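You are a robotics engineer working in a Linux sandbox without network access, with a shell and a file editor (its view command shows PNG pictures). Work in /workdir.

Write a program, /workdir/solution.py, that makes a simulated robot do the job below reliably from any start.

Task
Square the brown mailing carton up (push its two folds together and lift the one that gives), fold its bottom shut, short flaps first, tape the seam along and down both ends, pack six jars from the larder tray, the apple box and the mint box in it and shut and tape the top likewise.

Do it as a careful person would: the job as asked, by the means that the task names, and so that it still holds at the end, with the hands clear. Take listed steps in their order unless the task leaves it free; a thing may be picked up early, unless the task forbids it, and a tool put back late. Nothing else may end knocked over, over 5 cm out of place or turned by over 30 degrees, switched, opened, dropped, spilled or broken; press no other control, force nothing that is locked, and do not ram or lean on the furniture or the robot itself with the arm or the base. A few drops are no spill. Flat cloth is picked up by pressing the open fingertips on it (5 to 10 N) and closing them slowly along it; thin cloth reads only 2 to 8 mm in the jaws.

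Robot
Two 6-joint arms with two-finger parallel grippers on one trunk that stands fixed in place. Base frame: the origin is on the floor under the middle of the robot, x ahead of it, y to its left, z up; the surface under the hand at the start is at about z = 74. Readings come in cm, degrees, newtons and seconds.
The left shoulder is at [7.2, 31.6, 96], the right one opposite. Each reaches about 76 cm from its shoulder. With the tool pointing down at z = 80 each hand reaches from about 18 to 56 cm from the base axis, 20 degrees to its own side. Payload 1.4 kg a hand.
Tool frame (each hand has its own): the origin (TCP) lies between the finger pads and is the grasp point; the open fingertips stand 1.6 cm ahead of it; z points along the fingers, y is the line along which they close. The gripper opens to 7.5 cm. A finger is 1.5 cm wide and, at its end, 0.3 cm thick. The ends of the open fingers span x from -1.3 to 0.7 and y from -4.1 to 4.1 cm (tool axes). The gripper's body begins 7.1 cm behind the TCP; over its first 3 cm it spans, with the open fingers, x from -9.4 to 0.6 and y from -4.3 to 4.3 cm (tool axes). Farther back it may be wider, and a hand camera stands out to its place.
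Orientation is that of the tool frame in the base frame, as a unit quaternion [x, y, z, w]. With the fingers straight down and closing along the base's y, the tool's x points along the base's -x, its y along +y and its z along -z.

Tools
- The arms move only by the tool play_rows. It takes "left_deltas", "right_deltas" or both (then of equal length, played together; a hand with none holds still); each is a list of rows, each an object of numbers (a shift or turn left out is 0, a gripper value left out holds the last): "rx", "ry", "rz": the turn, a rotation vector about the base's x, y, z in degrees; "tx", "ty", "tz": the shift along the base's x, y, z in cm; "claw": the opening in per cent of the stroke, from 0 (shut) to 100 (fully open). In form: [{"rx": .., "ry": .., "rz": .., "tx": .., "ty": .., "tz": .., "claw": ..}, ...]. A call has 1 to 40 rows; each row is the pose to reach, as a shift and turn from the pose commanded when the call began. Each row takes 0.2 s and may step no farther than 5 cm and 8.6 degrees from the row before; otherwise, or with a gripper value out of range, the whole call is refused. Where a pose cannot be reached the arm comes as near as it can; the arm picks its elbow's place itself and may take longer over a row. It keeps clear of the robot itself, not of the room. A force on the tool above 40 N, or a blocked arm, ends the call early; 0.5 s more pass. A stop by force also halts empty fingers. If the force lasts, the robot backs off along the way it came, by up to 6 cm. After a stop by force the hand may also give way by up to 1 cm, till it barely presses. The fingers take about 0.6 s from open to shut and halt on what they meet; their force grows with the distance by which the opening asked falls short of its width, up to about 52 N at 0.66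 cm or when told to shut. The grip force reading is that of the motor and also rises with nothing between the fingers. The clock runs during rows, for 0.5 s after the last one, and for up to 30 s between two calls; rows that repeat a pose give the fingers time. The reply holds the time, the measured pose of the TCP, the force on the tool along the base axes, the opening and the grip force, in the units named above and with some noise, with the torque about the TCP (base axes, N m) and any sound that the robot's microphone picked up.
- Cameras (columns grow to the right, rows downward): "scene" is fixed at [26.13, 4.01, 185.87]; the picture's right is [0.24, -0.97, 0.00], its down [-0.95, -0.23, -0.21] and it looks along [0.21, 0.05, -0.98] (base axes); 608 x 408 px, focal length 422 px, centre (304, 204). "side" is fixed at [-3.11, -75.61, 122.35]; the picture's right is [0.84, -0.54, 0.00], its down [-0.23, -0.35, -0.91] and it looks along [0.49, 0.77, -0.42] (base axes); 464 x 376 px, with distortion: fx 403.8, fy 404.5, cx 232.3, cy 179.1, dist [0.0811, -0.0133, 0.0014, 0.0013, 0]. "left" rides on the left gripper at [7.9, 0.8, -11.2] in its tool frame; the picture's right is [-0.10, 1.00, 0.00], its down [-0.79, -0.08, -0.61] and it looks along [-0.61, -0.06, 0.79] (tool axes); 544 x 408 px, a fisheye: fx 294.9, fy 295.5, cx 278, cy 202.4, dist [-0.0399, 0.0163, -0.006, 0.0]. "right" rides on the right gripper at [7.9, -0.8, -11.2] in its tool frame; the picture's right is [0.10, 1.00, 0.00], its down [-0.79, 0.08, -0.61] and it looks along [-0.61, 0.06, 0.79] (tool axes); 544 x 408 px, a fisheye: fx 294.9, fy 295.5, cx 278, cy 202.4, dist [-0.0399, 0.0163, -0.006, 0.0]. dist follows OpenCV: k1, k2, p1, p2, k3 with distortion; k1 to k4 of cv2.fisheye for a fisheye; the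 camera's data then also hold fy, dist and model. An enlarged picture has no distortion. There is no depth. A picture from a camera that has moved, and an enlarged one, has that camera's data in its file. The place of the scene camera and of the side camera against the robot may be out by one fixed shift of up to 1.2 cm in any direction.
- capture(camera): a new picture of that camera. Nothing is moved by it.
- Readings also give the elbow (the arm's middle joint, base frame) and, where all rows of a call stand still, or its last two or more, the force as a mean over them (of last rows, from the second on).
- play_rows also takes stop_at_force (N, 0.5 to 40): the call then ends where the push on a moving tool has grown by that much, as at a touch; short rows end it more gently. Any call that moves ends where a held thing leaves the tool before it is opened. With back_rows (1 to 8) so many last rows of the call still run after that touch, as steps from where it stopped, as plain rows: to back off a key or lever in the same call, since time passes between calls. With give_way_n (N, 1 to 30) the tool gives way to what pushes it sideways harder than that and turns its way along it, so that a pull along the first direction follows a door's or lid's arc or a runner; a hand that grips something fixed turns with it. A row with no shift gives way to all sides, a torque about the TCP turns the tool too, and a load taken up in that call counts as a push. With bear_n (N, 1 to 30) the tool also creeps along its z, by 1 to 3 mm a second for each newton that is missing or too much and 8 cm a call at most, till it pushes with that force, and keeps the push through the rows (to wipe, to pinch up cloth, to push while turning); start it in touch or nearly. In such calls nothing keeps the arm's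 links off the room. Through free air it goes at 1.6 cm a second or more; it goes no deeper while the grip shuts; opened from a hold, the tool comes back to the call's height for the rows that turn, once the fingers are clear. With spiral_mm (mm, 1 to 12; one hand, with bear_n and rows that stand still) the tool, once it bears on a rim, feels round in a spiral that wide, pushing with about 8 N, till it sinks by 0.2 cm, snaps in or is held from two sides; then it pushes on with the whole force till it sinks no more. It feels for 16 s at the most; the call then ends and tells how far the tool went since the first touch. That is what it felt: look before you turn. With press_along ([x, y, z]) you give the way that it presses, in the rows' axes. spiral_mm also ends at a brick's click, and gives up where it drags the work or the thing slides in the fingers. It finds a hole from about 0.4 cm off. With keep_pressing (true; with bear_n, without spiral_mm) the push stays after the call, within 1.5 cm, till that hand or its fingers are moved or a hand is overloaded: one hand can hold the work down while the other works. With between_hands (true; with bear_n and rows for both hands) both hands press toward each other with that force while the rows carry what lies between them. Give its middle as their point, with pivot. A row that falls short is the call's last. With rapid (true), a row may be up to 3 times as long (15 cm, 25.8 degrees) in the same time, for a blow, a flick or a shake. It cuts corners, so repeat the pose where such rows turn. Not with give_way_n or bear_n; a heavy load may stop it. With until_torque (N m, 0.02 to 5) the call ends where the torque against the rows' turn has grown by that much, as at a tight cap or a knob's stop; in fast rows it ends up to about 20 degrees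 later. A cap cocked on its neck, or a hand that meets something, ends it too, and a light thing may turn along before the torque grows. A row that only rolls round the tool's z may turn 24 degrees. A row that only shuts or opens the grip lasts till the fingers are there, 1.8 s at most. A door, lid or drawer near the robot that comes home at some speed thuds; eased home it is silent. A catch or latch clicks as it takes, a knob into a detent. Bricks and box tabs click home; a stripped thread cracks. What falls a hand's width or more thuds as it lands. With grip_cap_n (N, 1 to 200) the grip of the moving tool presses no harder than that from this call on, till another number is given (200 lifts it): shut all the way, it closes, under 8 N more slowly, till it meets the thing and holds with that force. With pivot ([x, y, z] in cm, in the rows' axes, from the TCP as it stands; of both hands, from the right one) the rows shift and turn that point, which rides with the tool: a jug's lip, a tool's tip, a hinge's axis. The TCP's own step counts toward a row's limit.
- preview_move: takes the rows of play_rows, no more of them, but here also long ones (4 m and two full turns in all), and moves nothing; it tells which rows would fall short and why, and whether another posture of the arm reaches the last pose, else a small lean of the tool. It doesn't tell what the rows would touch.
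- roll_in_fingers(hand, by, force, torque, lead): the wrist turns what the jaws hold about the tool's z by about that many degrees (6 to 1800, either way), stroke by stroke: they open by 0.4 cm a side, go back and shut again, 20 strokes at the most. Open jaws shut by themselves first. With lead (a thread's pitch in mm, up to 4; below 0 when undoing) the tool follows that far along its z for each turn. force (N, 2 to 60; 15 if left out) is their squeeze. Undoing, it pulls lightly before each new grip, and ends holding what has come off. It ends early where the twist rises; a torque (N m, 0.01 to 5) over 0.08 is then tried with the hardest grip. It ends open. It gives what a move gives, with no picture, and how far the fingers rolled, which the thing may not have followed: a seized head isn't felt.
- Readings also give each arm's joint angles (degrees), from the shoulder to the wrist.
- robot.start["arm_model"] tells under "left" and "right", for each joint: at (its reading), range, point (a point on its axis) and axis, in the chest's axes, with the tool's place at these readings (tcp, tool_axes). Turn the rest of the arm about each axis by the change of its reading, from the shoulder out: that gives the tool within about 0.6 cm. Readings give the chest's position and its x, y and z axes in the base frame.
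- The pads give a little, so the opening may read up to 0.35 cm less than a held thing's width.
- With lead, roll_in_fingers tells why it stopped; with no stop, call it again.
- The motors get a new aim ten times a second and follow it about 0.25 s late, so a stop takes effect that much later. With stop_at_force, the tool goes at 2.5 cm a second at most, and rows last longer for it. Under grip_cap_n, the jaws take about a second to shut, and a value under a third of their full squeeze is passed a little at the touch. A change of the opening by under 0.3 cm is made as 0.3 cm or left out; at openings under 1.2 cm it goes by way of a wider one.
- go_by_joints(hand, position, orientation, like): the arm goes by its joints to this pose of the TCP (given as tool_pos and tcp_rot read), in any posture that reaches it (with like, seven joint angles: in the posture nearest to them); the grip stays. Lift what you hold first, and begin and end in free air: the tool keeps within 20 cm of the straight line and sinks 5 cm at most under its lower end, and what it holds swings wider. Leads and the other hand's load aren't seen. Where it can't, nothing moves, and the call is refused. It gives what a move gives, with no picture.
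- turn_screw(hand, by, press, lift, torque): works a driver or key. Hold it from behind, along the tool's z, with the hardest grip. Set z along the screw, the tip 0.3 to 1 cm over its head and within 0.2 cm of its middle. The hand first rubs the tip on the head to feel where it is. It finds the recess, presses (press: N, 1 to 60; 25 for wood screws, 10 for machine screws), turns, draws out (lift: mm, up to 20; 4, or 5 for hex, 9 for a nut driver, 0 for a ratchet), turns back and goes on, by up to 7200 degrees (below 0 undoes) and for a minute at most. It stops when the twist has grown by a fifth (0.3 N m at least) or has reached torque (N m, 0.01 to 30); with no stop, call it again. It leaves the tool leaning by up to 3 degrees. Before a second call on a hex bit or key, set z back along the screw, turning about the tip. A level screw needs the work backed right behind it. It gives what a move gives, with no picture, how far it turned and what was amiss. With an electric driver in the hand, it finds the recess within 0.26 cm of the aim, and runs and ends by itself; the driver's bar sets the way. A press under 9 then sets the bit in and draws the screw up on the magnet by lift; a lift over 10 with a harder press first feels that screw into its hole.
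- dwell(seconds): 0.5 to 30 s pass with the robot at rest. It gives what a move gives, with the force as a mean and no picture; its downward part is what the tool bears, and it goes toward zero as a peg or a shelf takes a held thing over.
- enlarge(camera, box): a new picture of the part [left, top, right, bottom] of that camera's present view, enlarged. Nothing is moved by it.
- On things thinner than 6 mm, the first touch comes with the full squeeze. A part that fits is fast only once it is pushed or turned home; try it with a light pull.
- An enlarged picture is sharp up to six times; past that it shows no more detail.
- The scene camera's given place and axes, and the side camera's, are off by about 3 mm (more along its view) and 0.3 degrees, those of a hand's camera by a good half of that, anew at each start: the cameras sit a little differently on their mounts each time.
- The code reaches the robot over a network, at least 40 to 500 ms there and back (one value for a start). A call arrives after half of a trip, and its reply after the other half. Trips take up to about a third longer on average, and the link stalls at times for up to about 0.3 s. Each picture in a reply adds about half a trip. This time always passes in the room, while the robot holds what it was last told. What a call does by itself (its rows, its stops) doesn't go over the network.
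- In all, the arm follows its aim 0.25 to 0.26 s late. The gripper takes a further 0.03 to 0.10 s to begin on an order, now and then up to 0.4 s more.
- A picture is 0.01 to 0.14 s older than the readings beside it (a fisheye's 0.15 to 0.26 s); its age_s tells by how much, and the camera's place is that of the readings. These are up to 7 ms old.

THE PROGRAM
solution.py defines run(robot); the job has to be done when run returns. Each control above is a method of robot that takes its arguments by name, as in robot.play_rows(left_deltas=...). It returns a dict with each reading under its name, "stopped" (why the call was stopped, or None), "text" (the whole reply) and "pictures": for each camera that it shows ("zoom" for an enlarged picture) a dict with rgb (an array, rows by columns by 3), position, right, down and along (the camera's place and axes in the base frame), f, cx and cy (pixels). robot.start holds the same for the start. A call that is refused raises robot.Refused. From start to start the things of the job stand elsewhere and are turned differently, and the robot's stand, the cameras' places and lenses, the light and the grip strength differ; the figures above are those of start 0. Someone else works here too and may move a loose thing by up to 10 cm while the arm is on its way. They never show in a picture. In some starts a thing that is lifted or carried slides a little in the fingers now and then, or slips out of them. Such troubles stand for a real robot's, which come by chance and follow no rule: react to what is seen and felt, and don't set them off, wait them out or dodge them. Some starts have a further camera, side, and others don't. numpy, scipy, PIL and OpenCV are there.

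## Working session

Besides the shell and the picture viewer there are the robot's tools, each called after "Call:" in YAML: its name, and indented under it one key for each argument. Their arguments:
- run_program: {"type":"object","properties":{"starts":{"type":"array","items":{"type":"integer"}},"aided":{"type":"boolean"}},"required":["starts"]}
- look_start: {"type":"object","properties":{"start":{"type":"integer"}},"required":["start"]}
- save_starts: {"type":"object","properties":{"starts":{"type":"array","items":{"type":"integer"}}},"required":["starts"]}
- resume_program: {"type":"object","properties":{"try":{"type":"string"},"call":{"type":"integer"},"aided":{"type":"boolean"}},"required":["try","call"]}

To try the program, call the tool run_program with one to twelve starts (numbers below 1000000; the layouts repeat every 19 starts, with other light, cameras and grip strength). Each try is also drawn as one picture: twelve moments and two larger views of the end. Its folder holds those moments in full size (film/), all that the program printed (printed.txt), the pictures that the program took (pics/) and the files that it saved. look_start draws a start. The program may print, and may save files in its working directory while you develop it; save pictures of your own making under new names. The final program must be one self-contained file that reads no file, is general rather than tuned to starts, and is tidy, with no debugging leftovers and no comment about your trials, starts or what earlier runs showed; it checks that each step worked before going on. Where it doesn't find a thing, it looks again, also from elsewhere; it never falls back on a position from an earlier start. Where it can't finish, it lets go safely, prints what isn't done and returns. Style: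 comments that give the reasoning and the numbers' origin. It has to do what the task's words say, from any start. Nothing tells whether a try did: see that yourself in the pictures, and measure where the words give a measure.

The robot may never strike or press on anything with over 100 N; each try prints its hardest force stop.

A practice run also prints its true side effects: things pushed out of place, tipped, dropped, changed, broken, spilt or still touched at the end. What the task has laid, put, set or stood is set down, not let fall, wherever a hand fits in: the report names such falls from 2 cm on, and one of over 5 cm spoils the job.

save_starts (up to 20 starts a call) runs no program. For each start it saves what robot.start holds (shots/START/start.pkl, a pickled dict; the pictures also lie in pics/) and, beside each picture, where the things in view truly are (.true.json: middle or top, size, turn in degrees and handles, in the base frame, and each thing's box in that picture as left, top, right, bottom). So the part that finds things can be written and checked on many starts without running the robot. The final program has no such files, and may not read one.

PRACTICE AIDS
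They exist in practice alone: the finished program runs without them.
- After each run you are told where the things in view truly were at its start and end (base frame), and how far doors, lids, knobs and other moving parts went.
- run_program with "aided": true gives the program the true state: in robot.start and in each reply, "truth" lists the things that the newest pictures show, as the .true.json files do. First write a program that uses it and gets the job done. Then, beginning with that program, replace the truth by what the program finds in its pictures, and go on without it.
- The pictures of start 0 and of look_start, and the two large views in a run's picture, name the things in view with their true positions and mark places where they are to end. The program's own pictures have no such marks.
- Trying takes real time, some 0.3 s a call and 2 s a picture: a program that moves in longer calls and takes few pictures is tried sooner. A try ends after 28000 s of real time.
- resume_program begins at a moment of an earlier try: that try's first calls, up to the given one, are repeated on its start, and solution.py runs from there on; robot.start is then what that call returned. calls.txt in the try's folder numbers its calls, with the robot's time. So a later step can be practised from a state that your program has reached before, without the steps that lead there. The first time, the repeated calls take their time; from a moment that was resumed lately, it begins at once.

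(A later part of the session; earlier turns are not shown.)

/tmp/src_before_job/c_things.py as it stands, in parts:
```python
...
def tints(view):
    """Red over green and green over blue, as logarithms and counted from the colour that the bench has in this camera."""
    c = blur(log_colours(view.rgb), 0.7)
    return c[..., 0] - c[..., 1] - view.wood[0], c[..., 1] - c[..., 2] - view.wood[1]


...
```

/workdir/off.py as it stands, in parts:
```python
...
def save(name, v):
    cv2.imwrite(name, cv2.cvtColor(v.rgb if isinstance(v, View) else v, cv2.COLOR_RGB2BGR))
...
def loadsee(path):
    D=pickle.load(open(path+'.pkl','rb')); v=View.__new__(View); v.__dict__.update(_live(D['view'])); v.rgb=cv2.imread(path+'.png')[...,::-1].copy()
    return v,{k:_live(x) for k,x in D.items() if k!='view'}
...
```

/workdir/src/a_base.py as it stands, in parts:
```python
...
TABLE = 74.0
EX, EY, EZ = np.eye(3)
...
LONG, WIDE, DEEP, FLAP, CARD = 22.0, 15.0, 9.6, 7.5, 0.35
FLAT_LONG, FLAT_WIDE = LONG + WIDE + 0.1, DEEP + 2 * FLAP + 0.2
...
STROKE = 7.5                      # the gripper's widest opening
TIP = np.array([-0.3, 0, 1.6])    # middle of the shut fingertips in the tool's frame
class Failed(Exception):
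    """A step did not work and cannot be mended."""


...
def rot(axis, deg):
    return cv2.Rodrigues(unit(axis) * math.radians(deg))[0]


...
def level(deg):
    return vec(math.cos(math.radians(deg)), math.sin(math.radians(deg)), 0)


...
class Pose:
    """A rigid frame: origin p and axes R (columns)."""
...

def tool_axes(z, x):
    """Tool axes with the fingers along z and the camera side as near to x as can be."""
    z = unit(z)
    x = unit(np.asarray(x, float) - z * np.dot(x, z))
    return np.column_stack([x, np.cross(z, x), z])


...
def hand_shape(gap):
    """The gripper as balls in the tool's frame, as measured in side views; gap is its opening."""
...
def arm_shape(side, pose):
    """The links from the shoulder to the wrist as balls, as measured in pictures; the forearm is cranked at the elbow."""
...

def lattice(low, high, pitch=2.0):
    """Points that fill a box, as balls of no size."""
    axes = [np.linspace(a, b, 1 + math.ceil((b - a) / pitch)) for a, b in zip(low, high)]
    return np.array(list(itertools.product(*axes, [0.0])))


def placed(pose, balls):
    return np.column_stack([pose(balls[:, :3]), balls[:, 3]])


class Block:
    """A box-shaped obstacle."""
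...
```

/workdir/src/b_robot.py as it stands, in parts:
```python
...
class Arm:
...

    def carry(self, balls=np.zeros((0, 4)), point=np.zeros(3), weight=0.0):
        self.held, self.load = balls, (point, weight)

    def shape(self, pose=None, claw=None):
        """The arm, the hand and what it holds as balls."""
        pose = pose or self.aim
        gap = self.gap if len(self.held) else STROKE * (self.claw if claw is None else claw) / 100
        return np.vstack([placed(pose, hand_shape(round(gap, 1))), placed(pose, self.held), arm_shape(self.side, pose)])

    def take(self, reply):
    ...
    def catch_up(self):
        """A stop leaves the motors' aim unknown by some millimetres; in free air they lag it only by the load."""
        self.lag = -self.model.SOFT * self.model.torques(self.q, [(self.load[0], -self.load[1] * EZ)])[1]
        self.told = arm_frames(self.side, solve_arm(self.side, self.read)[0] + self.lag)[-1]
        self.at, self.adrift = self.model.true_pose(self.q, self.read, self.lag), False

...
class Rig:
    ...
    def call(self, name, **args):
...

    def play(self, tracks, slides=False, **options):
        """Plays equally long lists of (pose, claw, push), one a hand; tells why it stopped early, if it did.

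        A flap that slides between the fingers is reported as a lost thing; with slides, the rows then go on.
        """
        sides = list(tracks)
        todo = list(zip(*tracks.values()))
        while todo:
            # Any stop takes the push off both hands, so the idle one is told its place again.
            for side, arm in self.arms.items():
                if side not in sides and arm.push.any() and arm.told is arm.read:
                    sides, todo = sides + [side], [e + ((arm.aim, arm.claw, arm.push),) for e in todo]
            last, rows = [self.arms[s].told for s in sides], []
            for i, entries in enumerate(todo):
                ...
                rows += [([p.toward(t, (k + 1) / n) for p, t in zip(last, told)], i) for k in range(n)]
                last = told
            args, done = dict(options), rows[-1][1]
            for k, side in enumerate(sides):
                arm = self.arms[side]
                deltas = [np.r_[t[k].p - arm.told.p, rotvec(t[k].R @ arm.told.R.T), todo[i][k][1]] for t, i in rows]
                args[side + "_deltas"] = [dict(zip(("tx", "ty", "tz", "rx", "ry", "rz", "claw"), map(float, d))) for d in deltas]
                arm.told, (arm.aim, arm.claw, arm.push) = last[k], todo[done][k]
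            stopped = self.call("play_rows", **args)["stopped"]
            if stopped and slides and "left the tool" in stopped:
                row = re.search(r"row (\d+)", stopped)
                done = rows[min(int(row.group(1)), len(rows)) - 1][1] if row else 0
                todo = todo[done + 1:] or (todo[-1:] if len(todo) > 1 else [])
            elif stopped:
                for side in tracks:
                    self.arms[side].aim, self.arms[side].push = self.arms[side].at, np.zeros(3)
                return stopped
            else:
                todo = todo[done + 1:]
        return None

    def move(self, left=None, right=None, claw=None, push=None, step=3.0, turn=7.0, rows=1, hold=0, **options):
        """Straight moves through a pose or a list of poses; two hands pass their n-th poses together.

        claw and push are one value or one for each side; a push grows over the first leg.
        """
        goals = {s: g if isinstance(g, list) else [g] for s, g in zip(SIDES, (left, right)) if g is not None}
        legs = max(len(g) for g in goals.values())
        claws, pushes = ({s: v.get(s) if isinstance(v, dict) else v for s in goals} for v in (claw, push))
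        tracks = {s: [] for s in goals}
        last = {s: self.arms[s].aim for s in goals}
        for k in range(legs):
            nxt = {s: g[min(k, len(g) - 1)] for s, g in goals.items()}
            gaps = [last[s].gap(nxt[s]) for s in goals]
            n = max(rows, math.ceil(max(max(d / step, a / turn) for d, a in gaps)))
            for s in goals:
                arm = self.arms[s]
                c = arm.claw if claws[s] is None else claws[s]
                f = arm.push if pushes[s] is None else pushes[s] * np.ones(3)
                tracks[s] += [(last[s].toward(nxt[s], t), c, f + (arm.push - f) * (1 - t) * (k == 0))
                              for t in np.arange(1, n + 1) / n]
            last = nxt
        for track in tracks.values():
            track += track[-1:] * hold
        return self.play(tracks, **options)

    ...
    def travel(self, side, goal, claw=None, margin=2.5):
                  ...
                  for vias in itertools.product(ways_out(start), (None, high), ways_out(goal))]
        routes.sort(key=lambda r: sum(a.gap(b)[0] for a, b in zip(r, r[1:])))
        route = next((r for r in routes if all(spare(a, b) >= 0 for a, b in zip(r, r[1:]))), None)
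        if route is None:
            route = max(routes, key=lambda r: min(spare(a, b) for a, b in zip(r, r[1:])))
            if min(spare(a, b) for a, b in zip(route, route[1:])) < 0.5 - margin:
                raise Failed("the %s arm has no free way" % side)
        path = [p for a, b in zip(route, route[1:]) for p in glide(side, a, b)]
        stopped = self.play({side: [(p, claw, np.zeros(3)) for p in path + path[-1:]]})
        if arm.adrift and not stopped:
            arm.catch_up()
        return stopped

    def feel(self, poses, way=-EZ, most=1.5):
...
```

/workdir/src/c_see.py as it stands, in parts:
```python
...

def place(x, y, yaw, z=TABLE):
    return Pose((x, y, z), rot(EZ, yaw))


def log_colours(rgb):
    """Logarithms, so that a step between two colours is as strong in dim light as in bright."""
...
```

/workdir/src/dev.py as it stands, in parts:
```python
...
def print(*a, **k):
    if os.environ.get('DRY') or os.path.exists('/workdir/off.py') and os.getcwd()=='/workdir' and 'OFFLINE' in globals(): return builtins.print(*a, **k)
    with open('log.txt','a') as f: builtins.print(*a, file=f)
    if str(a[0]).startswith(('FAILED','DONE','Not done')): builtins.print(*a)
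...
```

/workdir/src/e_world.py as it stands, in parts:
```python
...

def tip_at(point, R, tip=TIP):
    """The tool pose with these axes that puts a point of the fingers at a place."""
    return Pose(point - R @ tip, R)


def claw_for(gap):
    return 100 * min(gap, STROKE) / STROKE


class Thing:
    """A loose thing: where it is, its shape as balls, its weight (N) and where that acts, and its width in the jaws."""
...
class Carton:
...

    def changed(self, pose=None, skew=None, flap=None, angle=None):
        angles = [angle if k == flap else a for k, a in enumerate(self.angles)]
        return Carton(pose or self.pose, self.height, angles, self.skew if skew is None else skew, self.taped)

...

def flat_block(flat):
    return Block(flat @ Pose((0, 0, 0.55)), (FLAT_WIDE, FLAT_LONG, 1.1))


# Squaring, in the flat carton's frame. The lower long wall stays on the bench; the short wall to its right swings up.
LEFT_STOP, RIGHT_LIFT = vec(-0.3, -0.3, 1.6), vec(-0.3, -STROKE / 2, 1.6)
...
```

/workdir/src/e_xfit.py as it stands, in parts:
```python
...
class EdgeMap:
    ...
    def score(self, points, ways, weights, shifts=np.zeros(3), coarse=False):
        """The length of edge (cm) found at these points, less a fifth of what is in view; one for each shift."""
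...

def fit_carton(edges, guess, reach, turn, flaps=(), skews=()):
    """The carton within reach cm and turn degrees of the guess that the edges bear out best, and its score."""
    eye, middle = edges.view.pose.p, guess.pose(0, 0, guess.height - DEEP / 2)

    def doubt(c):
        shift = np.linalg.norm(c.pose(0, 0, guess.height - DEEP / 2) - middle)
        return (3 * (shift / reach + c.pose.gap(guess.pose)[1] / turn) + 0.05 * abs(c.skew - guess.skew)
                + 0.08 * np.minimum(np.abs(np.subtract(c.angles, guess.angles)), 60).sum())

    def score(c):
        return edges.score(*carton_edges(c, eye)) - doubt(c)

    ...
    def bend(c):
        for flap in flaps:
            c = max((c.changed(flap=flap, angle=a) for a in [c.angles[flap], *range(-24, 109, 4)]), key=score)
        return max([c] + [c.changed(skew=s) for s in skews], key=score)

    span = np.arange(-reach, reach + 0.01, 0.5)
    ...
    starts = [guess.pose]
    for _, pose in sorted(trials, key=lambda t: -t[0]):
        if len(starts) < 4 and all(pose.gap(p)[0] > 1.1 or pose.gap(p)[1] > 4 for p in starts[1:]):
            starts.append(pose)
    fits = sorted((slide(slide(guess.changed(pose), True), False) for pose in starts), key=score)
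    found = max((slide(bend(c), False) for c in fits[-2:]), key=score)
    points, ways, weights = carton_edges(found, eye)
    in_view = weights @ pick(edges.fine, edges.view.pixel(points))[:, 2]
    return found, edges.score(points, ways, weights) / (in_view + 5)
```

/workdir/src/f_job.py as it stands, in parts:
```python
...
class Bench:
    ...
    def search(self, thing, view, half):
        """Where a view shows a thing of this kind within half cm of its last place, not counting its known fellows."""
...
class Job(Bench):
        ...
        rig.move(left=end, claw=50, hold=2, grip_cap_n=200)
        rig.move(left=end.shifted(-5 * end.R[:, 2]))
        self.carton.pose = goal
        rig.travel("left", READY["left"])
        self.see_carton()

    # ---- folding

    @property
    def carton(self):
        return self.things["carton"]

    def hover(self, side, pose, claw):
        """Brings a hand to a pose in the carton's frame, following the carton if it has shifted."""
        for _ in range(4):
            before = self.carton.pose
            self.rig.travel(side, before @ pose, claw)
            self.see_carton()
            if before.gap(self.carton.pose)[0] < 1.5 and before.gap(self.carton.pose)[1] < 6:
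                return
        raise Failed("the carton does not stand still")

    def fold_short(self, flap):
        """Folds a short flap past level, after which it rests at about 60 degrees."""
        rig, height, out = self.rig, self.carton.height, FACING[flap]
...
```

View /workdir/v.png

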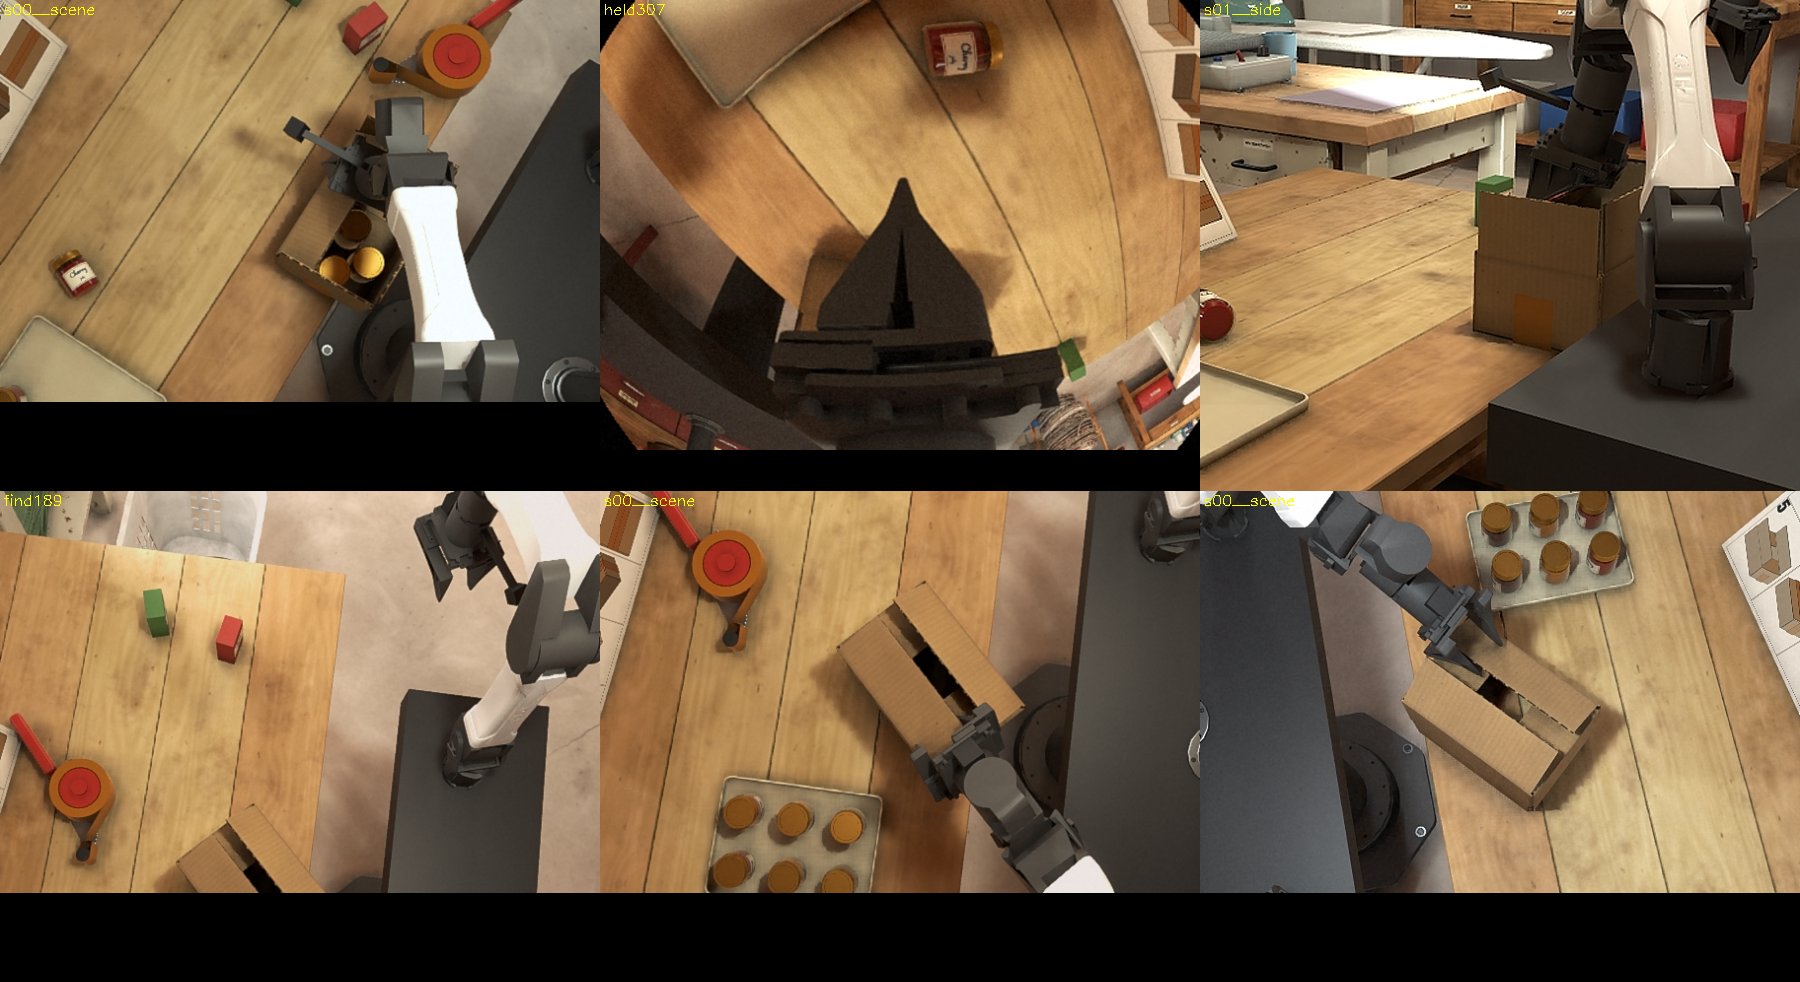

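```bash
cd /workdir && cp -r src src_ctx10 && python3 - <<'E'
import re
def sub(path, old, new, n=1):
    s=open(path).read(); assert s.count(old)>=1, (path, old[:60]); open(path,'w').write(s.replace(old,new) if n==0 else s.replace(old,new,n))
def between(path, a, b, new):
    s=open(path).read(); i=s.index(a); j=s.index(b,i) if b else len(s); open(path,'w').write(s[:i]+new+s[j:])
A,B,C,W,X='src/a_base.py','src/b_robot.py','src/c_things.py','src/e_world.py','src/e_xfit.py'
sub(A,'"""A step did not work and cannot be mended."""','"""A step did not work, or was broken off by something unforeseen."""')
sub(A,'''def tool_axes(z, x):''','''def tip_at(point, R, tip=TIP):
    """The pose with these axes that puts one of its own points, as a rule the fingertips, at a place."""
    return Pose(point - R @ tip, R)


def place(x, y, yaw, z=TABLE):
    return Pose((x, y, z), rot(EZ, yaw))


def tool_axes(z, x):''')
sub('src/c_see.py','''def place(x, y, yaw, z=TABLE):
    return Pose((x, y, z), rot(EZ, yaw))


''','')
# ---- rig
sub(B,'''    def carry(self, balls=np.zeros((0, 4)), point=np.zeros(3), weight=0.0):
        self.held, self.load = balls, (point, weight)
''','''    def carry(self, balls=np.zeros((0, 4)), point=np.zeros(3), weight=0.0, jaws=0.0):
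        self.held, self.load, self.jaws = balls, (point, weight), jaws

    def lost_load(self):
        """Fingers that lose their load close further, or halt with no force."""
        return self.jaws > 0 and (self.gap < 0.8 * self.jaws - 0.1 or self.grip < 3)
''')
between(B,'    def play(self, tracks, slides=False','        sides = list(tracks)','''    def play(self, tracks, **options):
        """Plays equally long lists of (pose, claw, push), one a hand; tells whether they ended at a touch that was asked for.

        A flap that slides between the fingers is reported as a lost thing too; the rows then go on.
        """
''')
between(B,'            stopped = self.call("play_rows", **args)["stopped"]','    def move(','''            stopped = self.call("play_rows", **args)["stopped"]
            lost = [side for side, arm in self.arms.items() if arm.lost_load()]
            if stopped and "left the tool" in stopped and not lost:
                row = re.search(r"row (\\d+)", stopped)
                done = rows[min(int(row.group(1)), len(rows)) - 1][1] if row else 0
                todo = todo[done + 1:] or (todo[-1:] if len(todo) > 1 else [])
            elif stopped or lost:
                pressing = any(arm.push.any() for arm in self.arms.values())
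                for arm in self.arms.values():
                    arm.aim, arm.push = arm.at, np.zeros(3)
                if lost:
                    raise Failed("a thing slipped out of the %s hand" % lost[0])
                if pressing or "stop_at_force" not in options:
                    raise Failed("an arm ran into something")
                return True
            else:
                todo = todo[done + 1:]
        return False

''')
sub(B,'''        stopped = self.play({side: [(p, claw, np.zeros(3)) for p in path + path[-1:]]})
        if arm.adrift and not stopped:
            arm.catch_up()
        return stopped
''','''        self.play({side: [(p, claw, np.zeros(3)) for p in path + path[-1:]]})
        if arm.adrift:
            arm.catch_up()
''')
sub(B,'''    def shape(self, pose=None, claw=None):
        """The arm, the hand and what it holds as balls."""
        pose = pose or self.aim
        gap = self.gap if len(self.held) else STROKE * (self.claw if claw is None else claw) / 100
        return np.vstack([placed(pose, hand_shape(round(gap, 1))), placed(pose, self.held), arm_shape(self.side, pose)])
''','''    def shape(self, pose=None, claw=None):
        """The arm, the hand and what it holds as balls."""
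        pose = pose or self.aim
        claw = 100 * self.gap / STROKE if self.jaws else self.claw if claw is None else claw
        return np.vstack([arm_and_hand(self.side, pose, claw), placed(pose, self.held)])
''')
sub(A,'''def lattice(low''','''def arm_and_hand(side, pose, claw):
    return np.vstack([placed(pose, hand_shape(round(STROKE * claw / 100, 1))), arm_shape(side, pose)])


def lattice(low''')
# ---- carton fit
sub(W,'''    def changed(self, pose=None''','''    @property
    def lying(self):
        return self.pose.R[2, 2] < 0.5

    @property
    def middle(self):
        return self.pose(0, 0, self.height - DEEP / 2)

    def changed(self, pose=None''')
sub(W,'''def flat_block(flat):
    return Block(flat @ Pose((0, 0, 0.55)), (FLAT_WIDE, FLAT_LONG, 1.1))


''','')
between(X,'def fit_carton(','    def score(c):','''Fit = collections.namedtuple("Fit", "score share carton")


def fit_carton(edges, guess, reach, turn, flaps=(), skews=()):
    """The carton within reach cm and turn degrees of the guess that the edges bear out best, with the length and
    the share of its edges that are found. The named flaps may have any angle, and the walls any of the skews."""
    eye, middle = edges.view.pose.p, guess.middle

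    def doubt(c):
        """In cm of edge: what it takes to believe in a change."""
        return (3 * min(np.linalg.norm(c.middle - middle) / 4, 1) + 3 * min(c.pose.gap(guess.pose)[1] / 12, 1)
                + 0.05 * abs(c.skew - guess.skew) + 0.08 * np.minimum(np.abs(np.subtract(c.angles, guess.angles)), 60).sum())

''')
sub(X,'''        return max([c] + [c.changed(skew=s) for s in skews], key=score)
''','''        # Of a lying carton mostly the upper wall shows, so that keeps its place.
        shifts = [WIDE / 2 * (level(c.skew) - level(s))[1] * c.lying for s in skews]
        return max([c] + [c.changed(c.pose @ Pose(d * EX), s) for d, s in zip(shifts, skews)], key=score)
''')
sub(X,'''    return found, edges.score(points, ways, weights) / (in_view + 5)''','''    length = edges.score(points, ways, weights)
    return Fit(length, length / (in_view + 5), found)''')
E
cat > k.py <<'E'
exec(open('/workdir/off.py').read())
def show(v,pts):
    a,b=tints(v); 
    for n,(x,y) in pts.items(): print(n,'a %.2f b %.2f'%(np.median(a[y-2:y+3,x-2:x+3]),np.median(b[y-2:y+3,x-2:x+3])),v.rgb[y,x])
v,D=loadsee('runs/059_start43/held307'); 
c=v.rgb[5:95,270:390]; 
v2,D2=loadsee('runs/059_start43/see%s_carton'%sorted(f[-14:-11] for f in glob.glob('runs/059_start43/see*carton.pkl'))[-1])
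show(v,dict(jam=(303,42),label=(318,35),label2=(322,60),lid=(358,42),neck=(345,42),shadow=(335,85),tray=(150,20)))
ims=[cv2.resize(c,(480,360),interpolation=cv2.INTER_CUBIC)]
for f in ('059_start44/held160','059_start47/held486'):
    g=sorted(glob.glob('runs/%s*.png'%f[:16]))
    print([x[-11:-4] for x in g])
for f in (sorted(glob.glob('runs/059_start44/held*.png'))[1],sorted(glob.glob('runs/059_start44/held*.png'))[0],sorted(glob.glob('runs/059_start44/find*.png'))[4]): ims.append(cv2.resize(cv2.imread(f)[...,::-1],(480,360)))
save('v.png',np.hstack(ims))
E
python3 k.py
```

```text
jam a 0.94 b 0.04 [67 11  4]
label a 0.02 b -0.11 [151 103  69]
label2 a -0.09 b -0.17 [163 130  93]
lid a 0.21 b 0.66 [95 50  8]
neck a 0.73 b -0.03 [65 15 10]
shadow a 0.13 b 0.06 [101  62  34]
tray a -0.02 b -0.10 [130  93  60]
['held049', 'held148', 'held173', 'held216', 'held233', 'held250', 'held267', 'held284', 'held300', 'held314', 'held332', 'held348', 'held362', 'held418', 'held443', 'held458']
['held049', 'held155', 'held157', 'held173', 'held197', 'held248', 'held265', 'held282', 'held298', 'held312', 'held328', 'held342', 'held358', 'held372', 'held390', 'held412', 'held427', 'held487', 'held510', 'held529', 'held552', 'held571', 'held594']
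```

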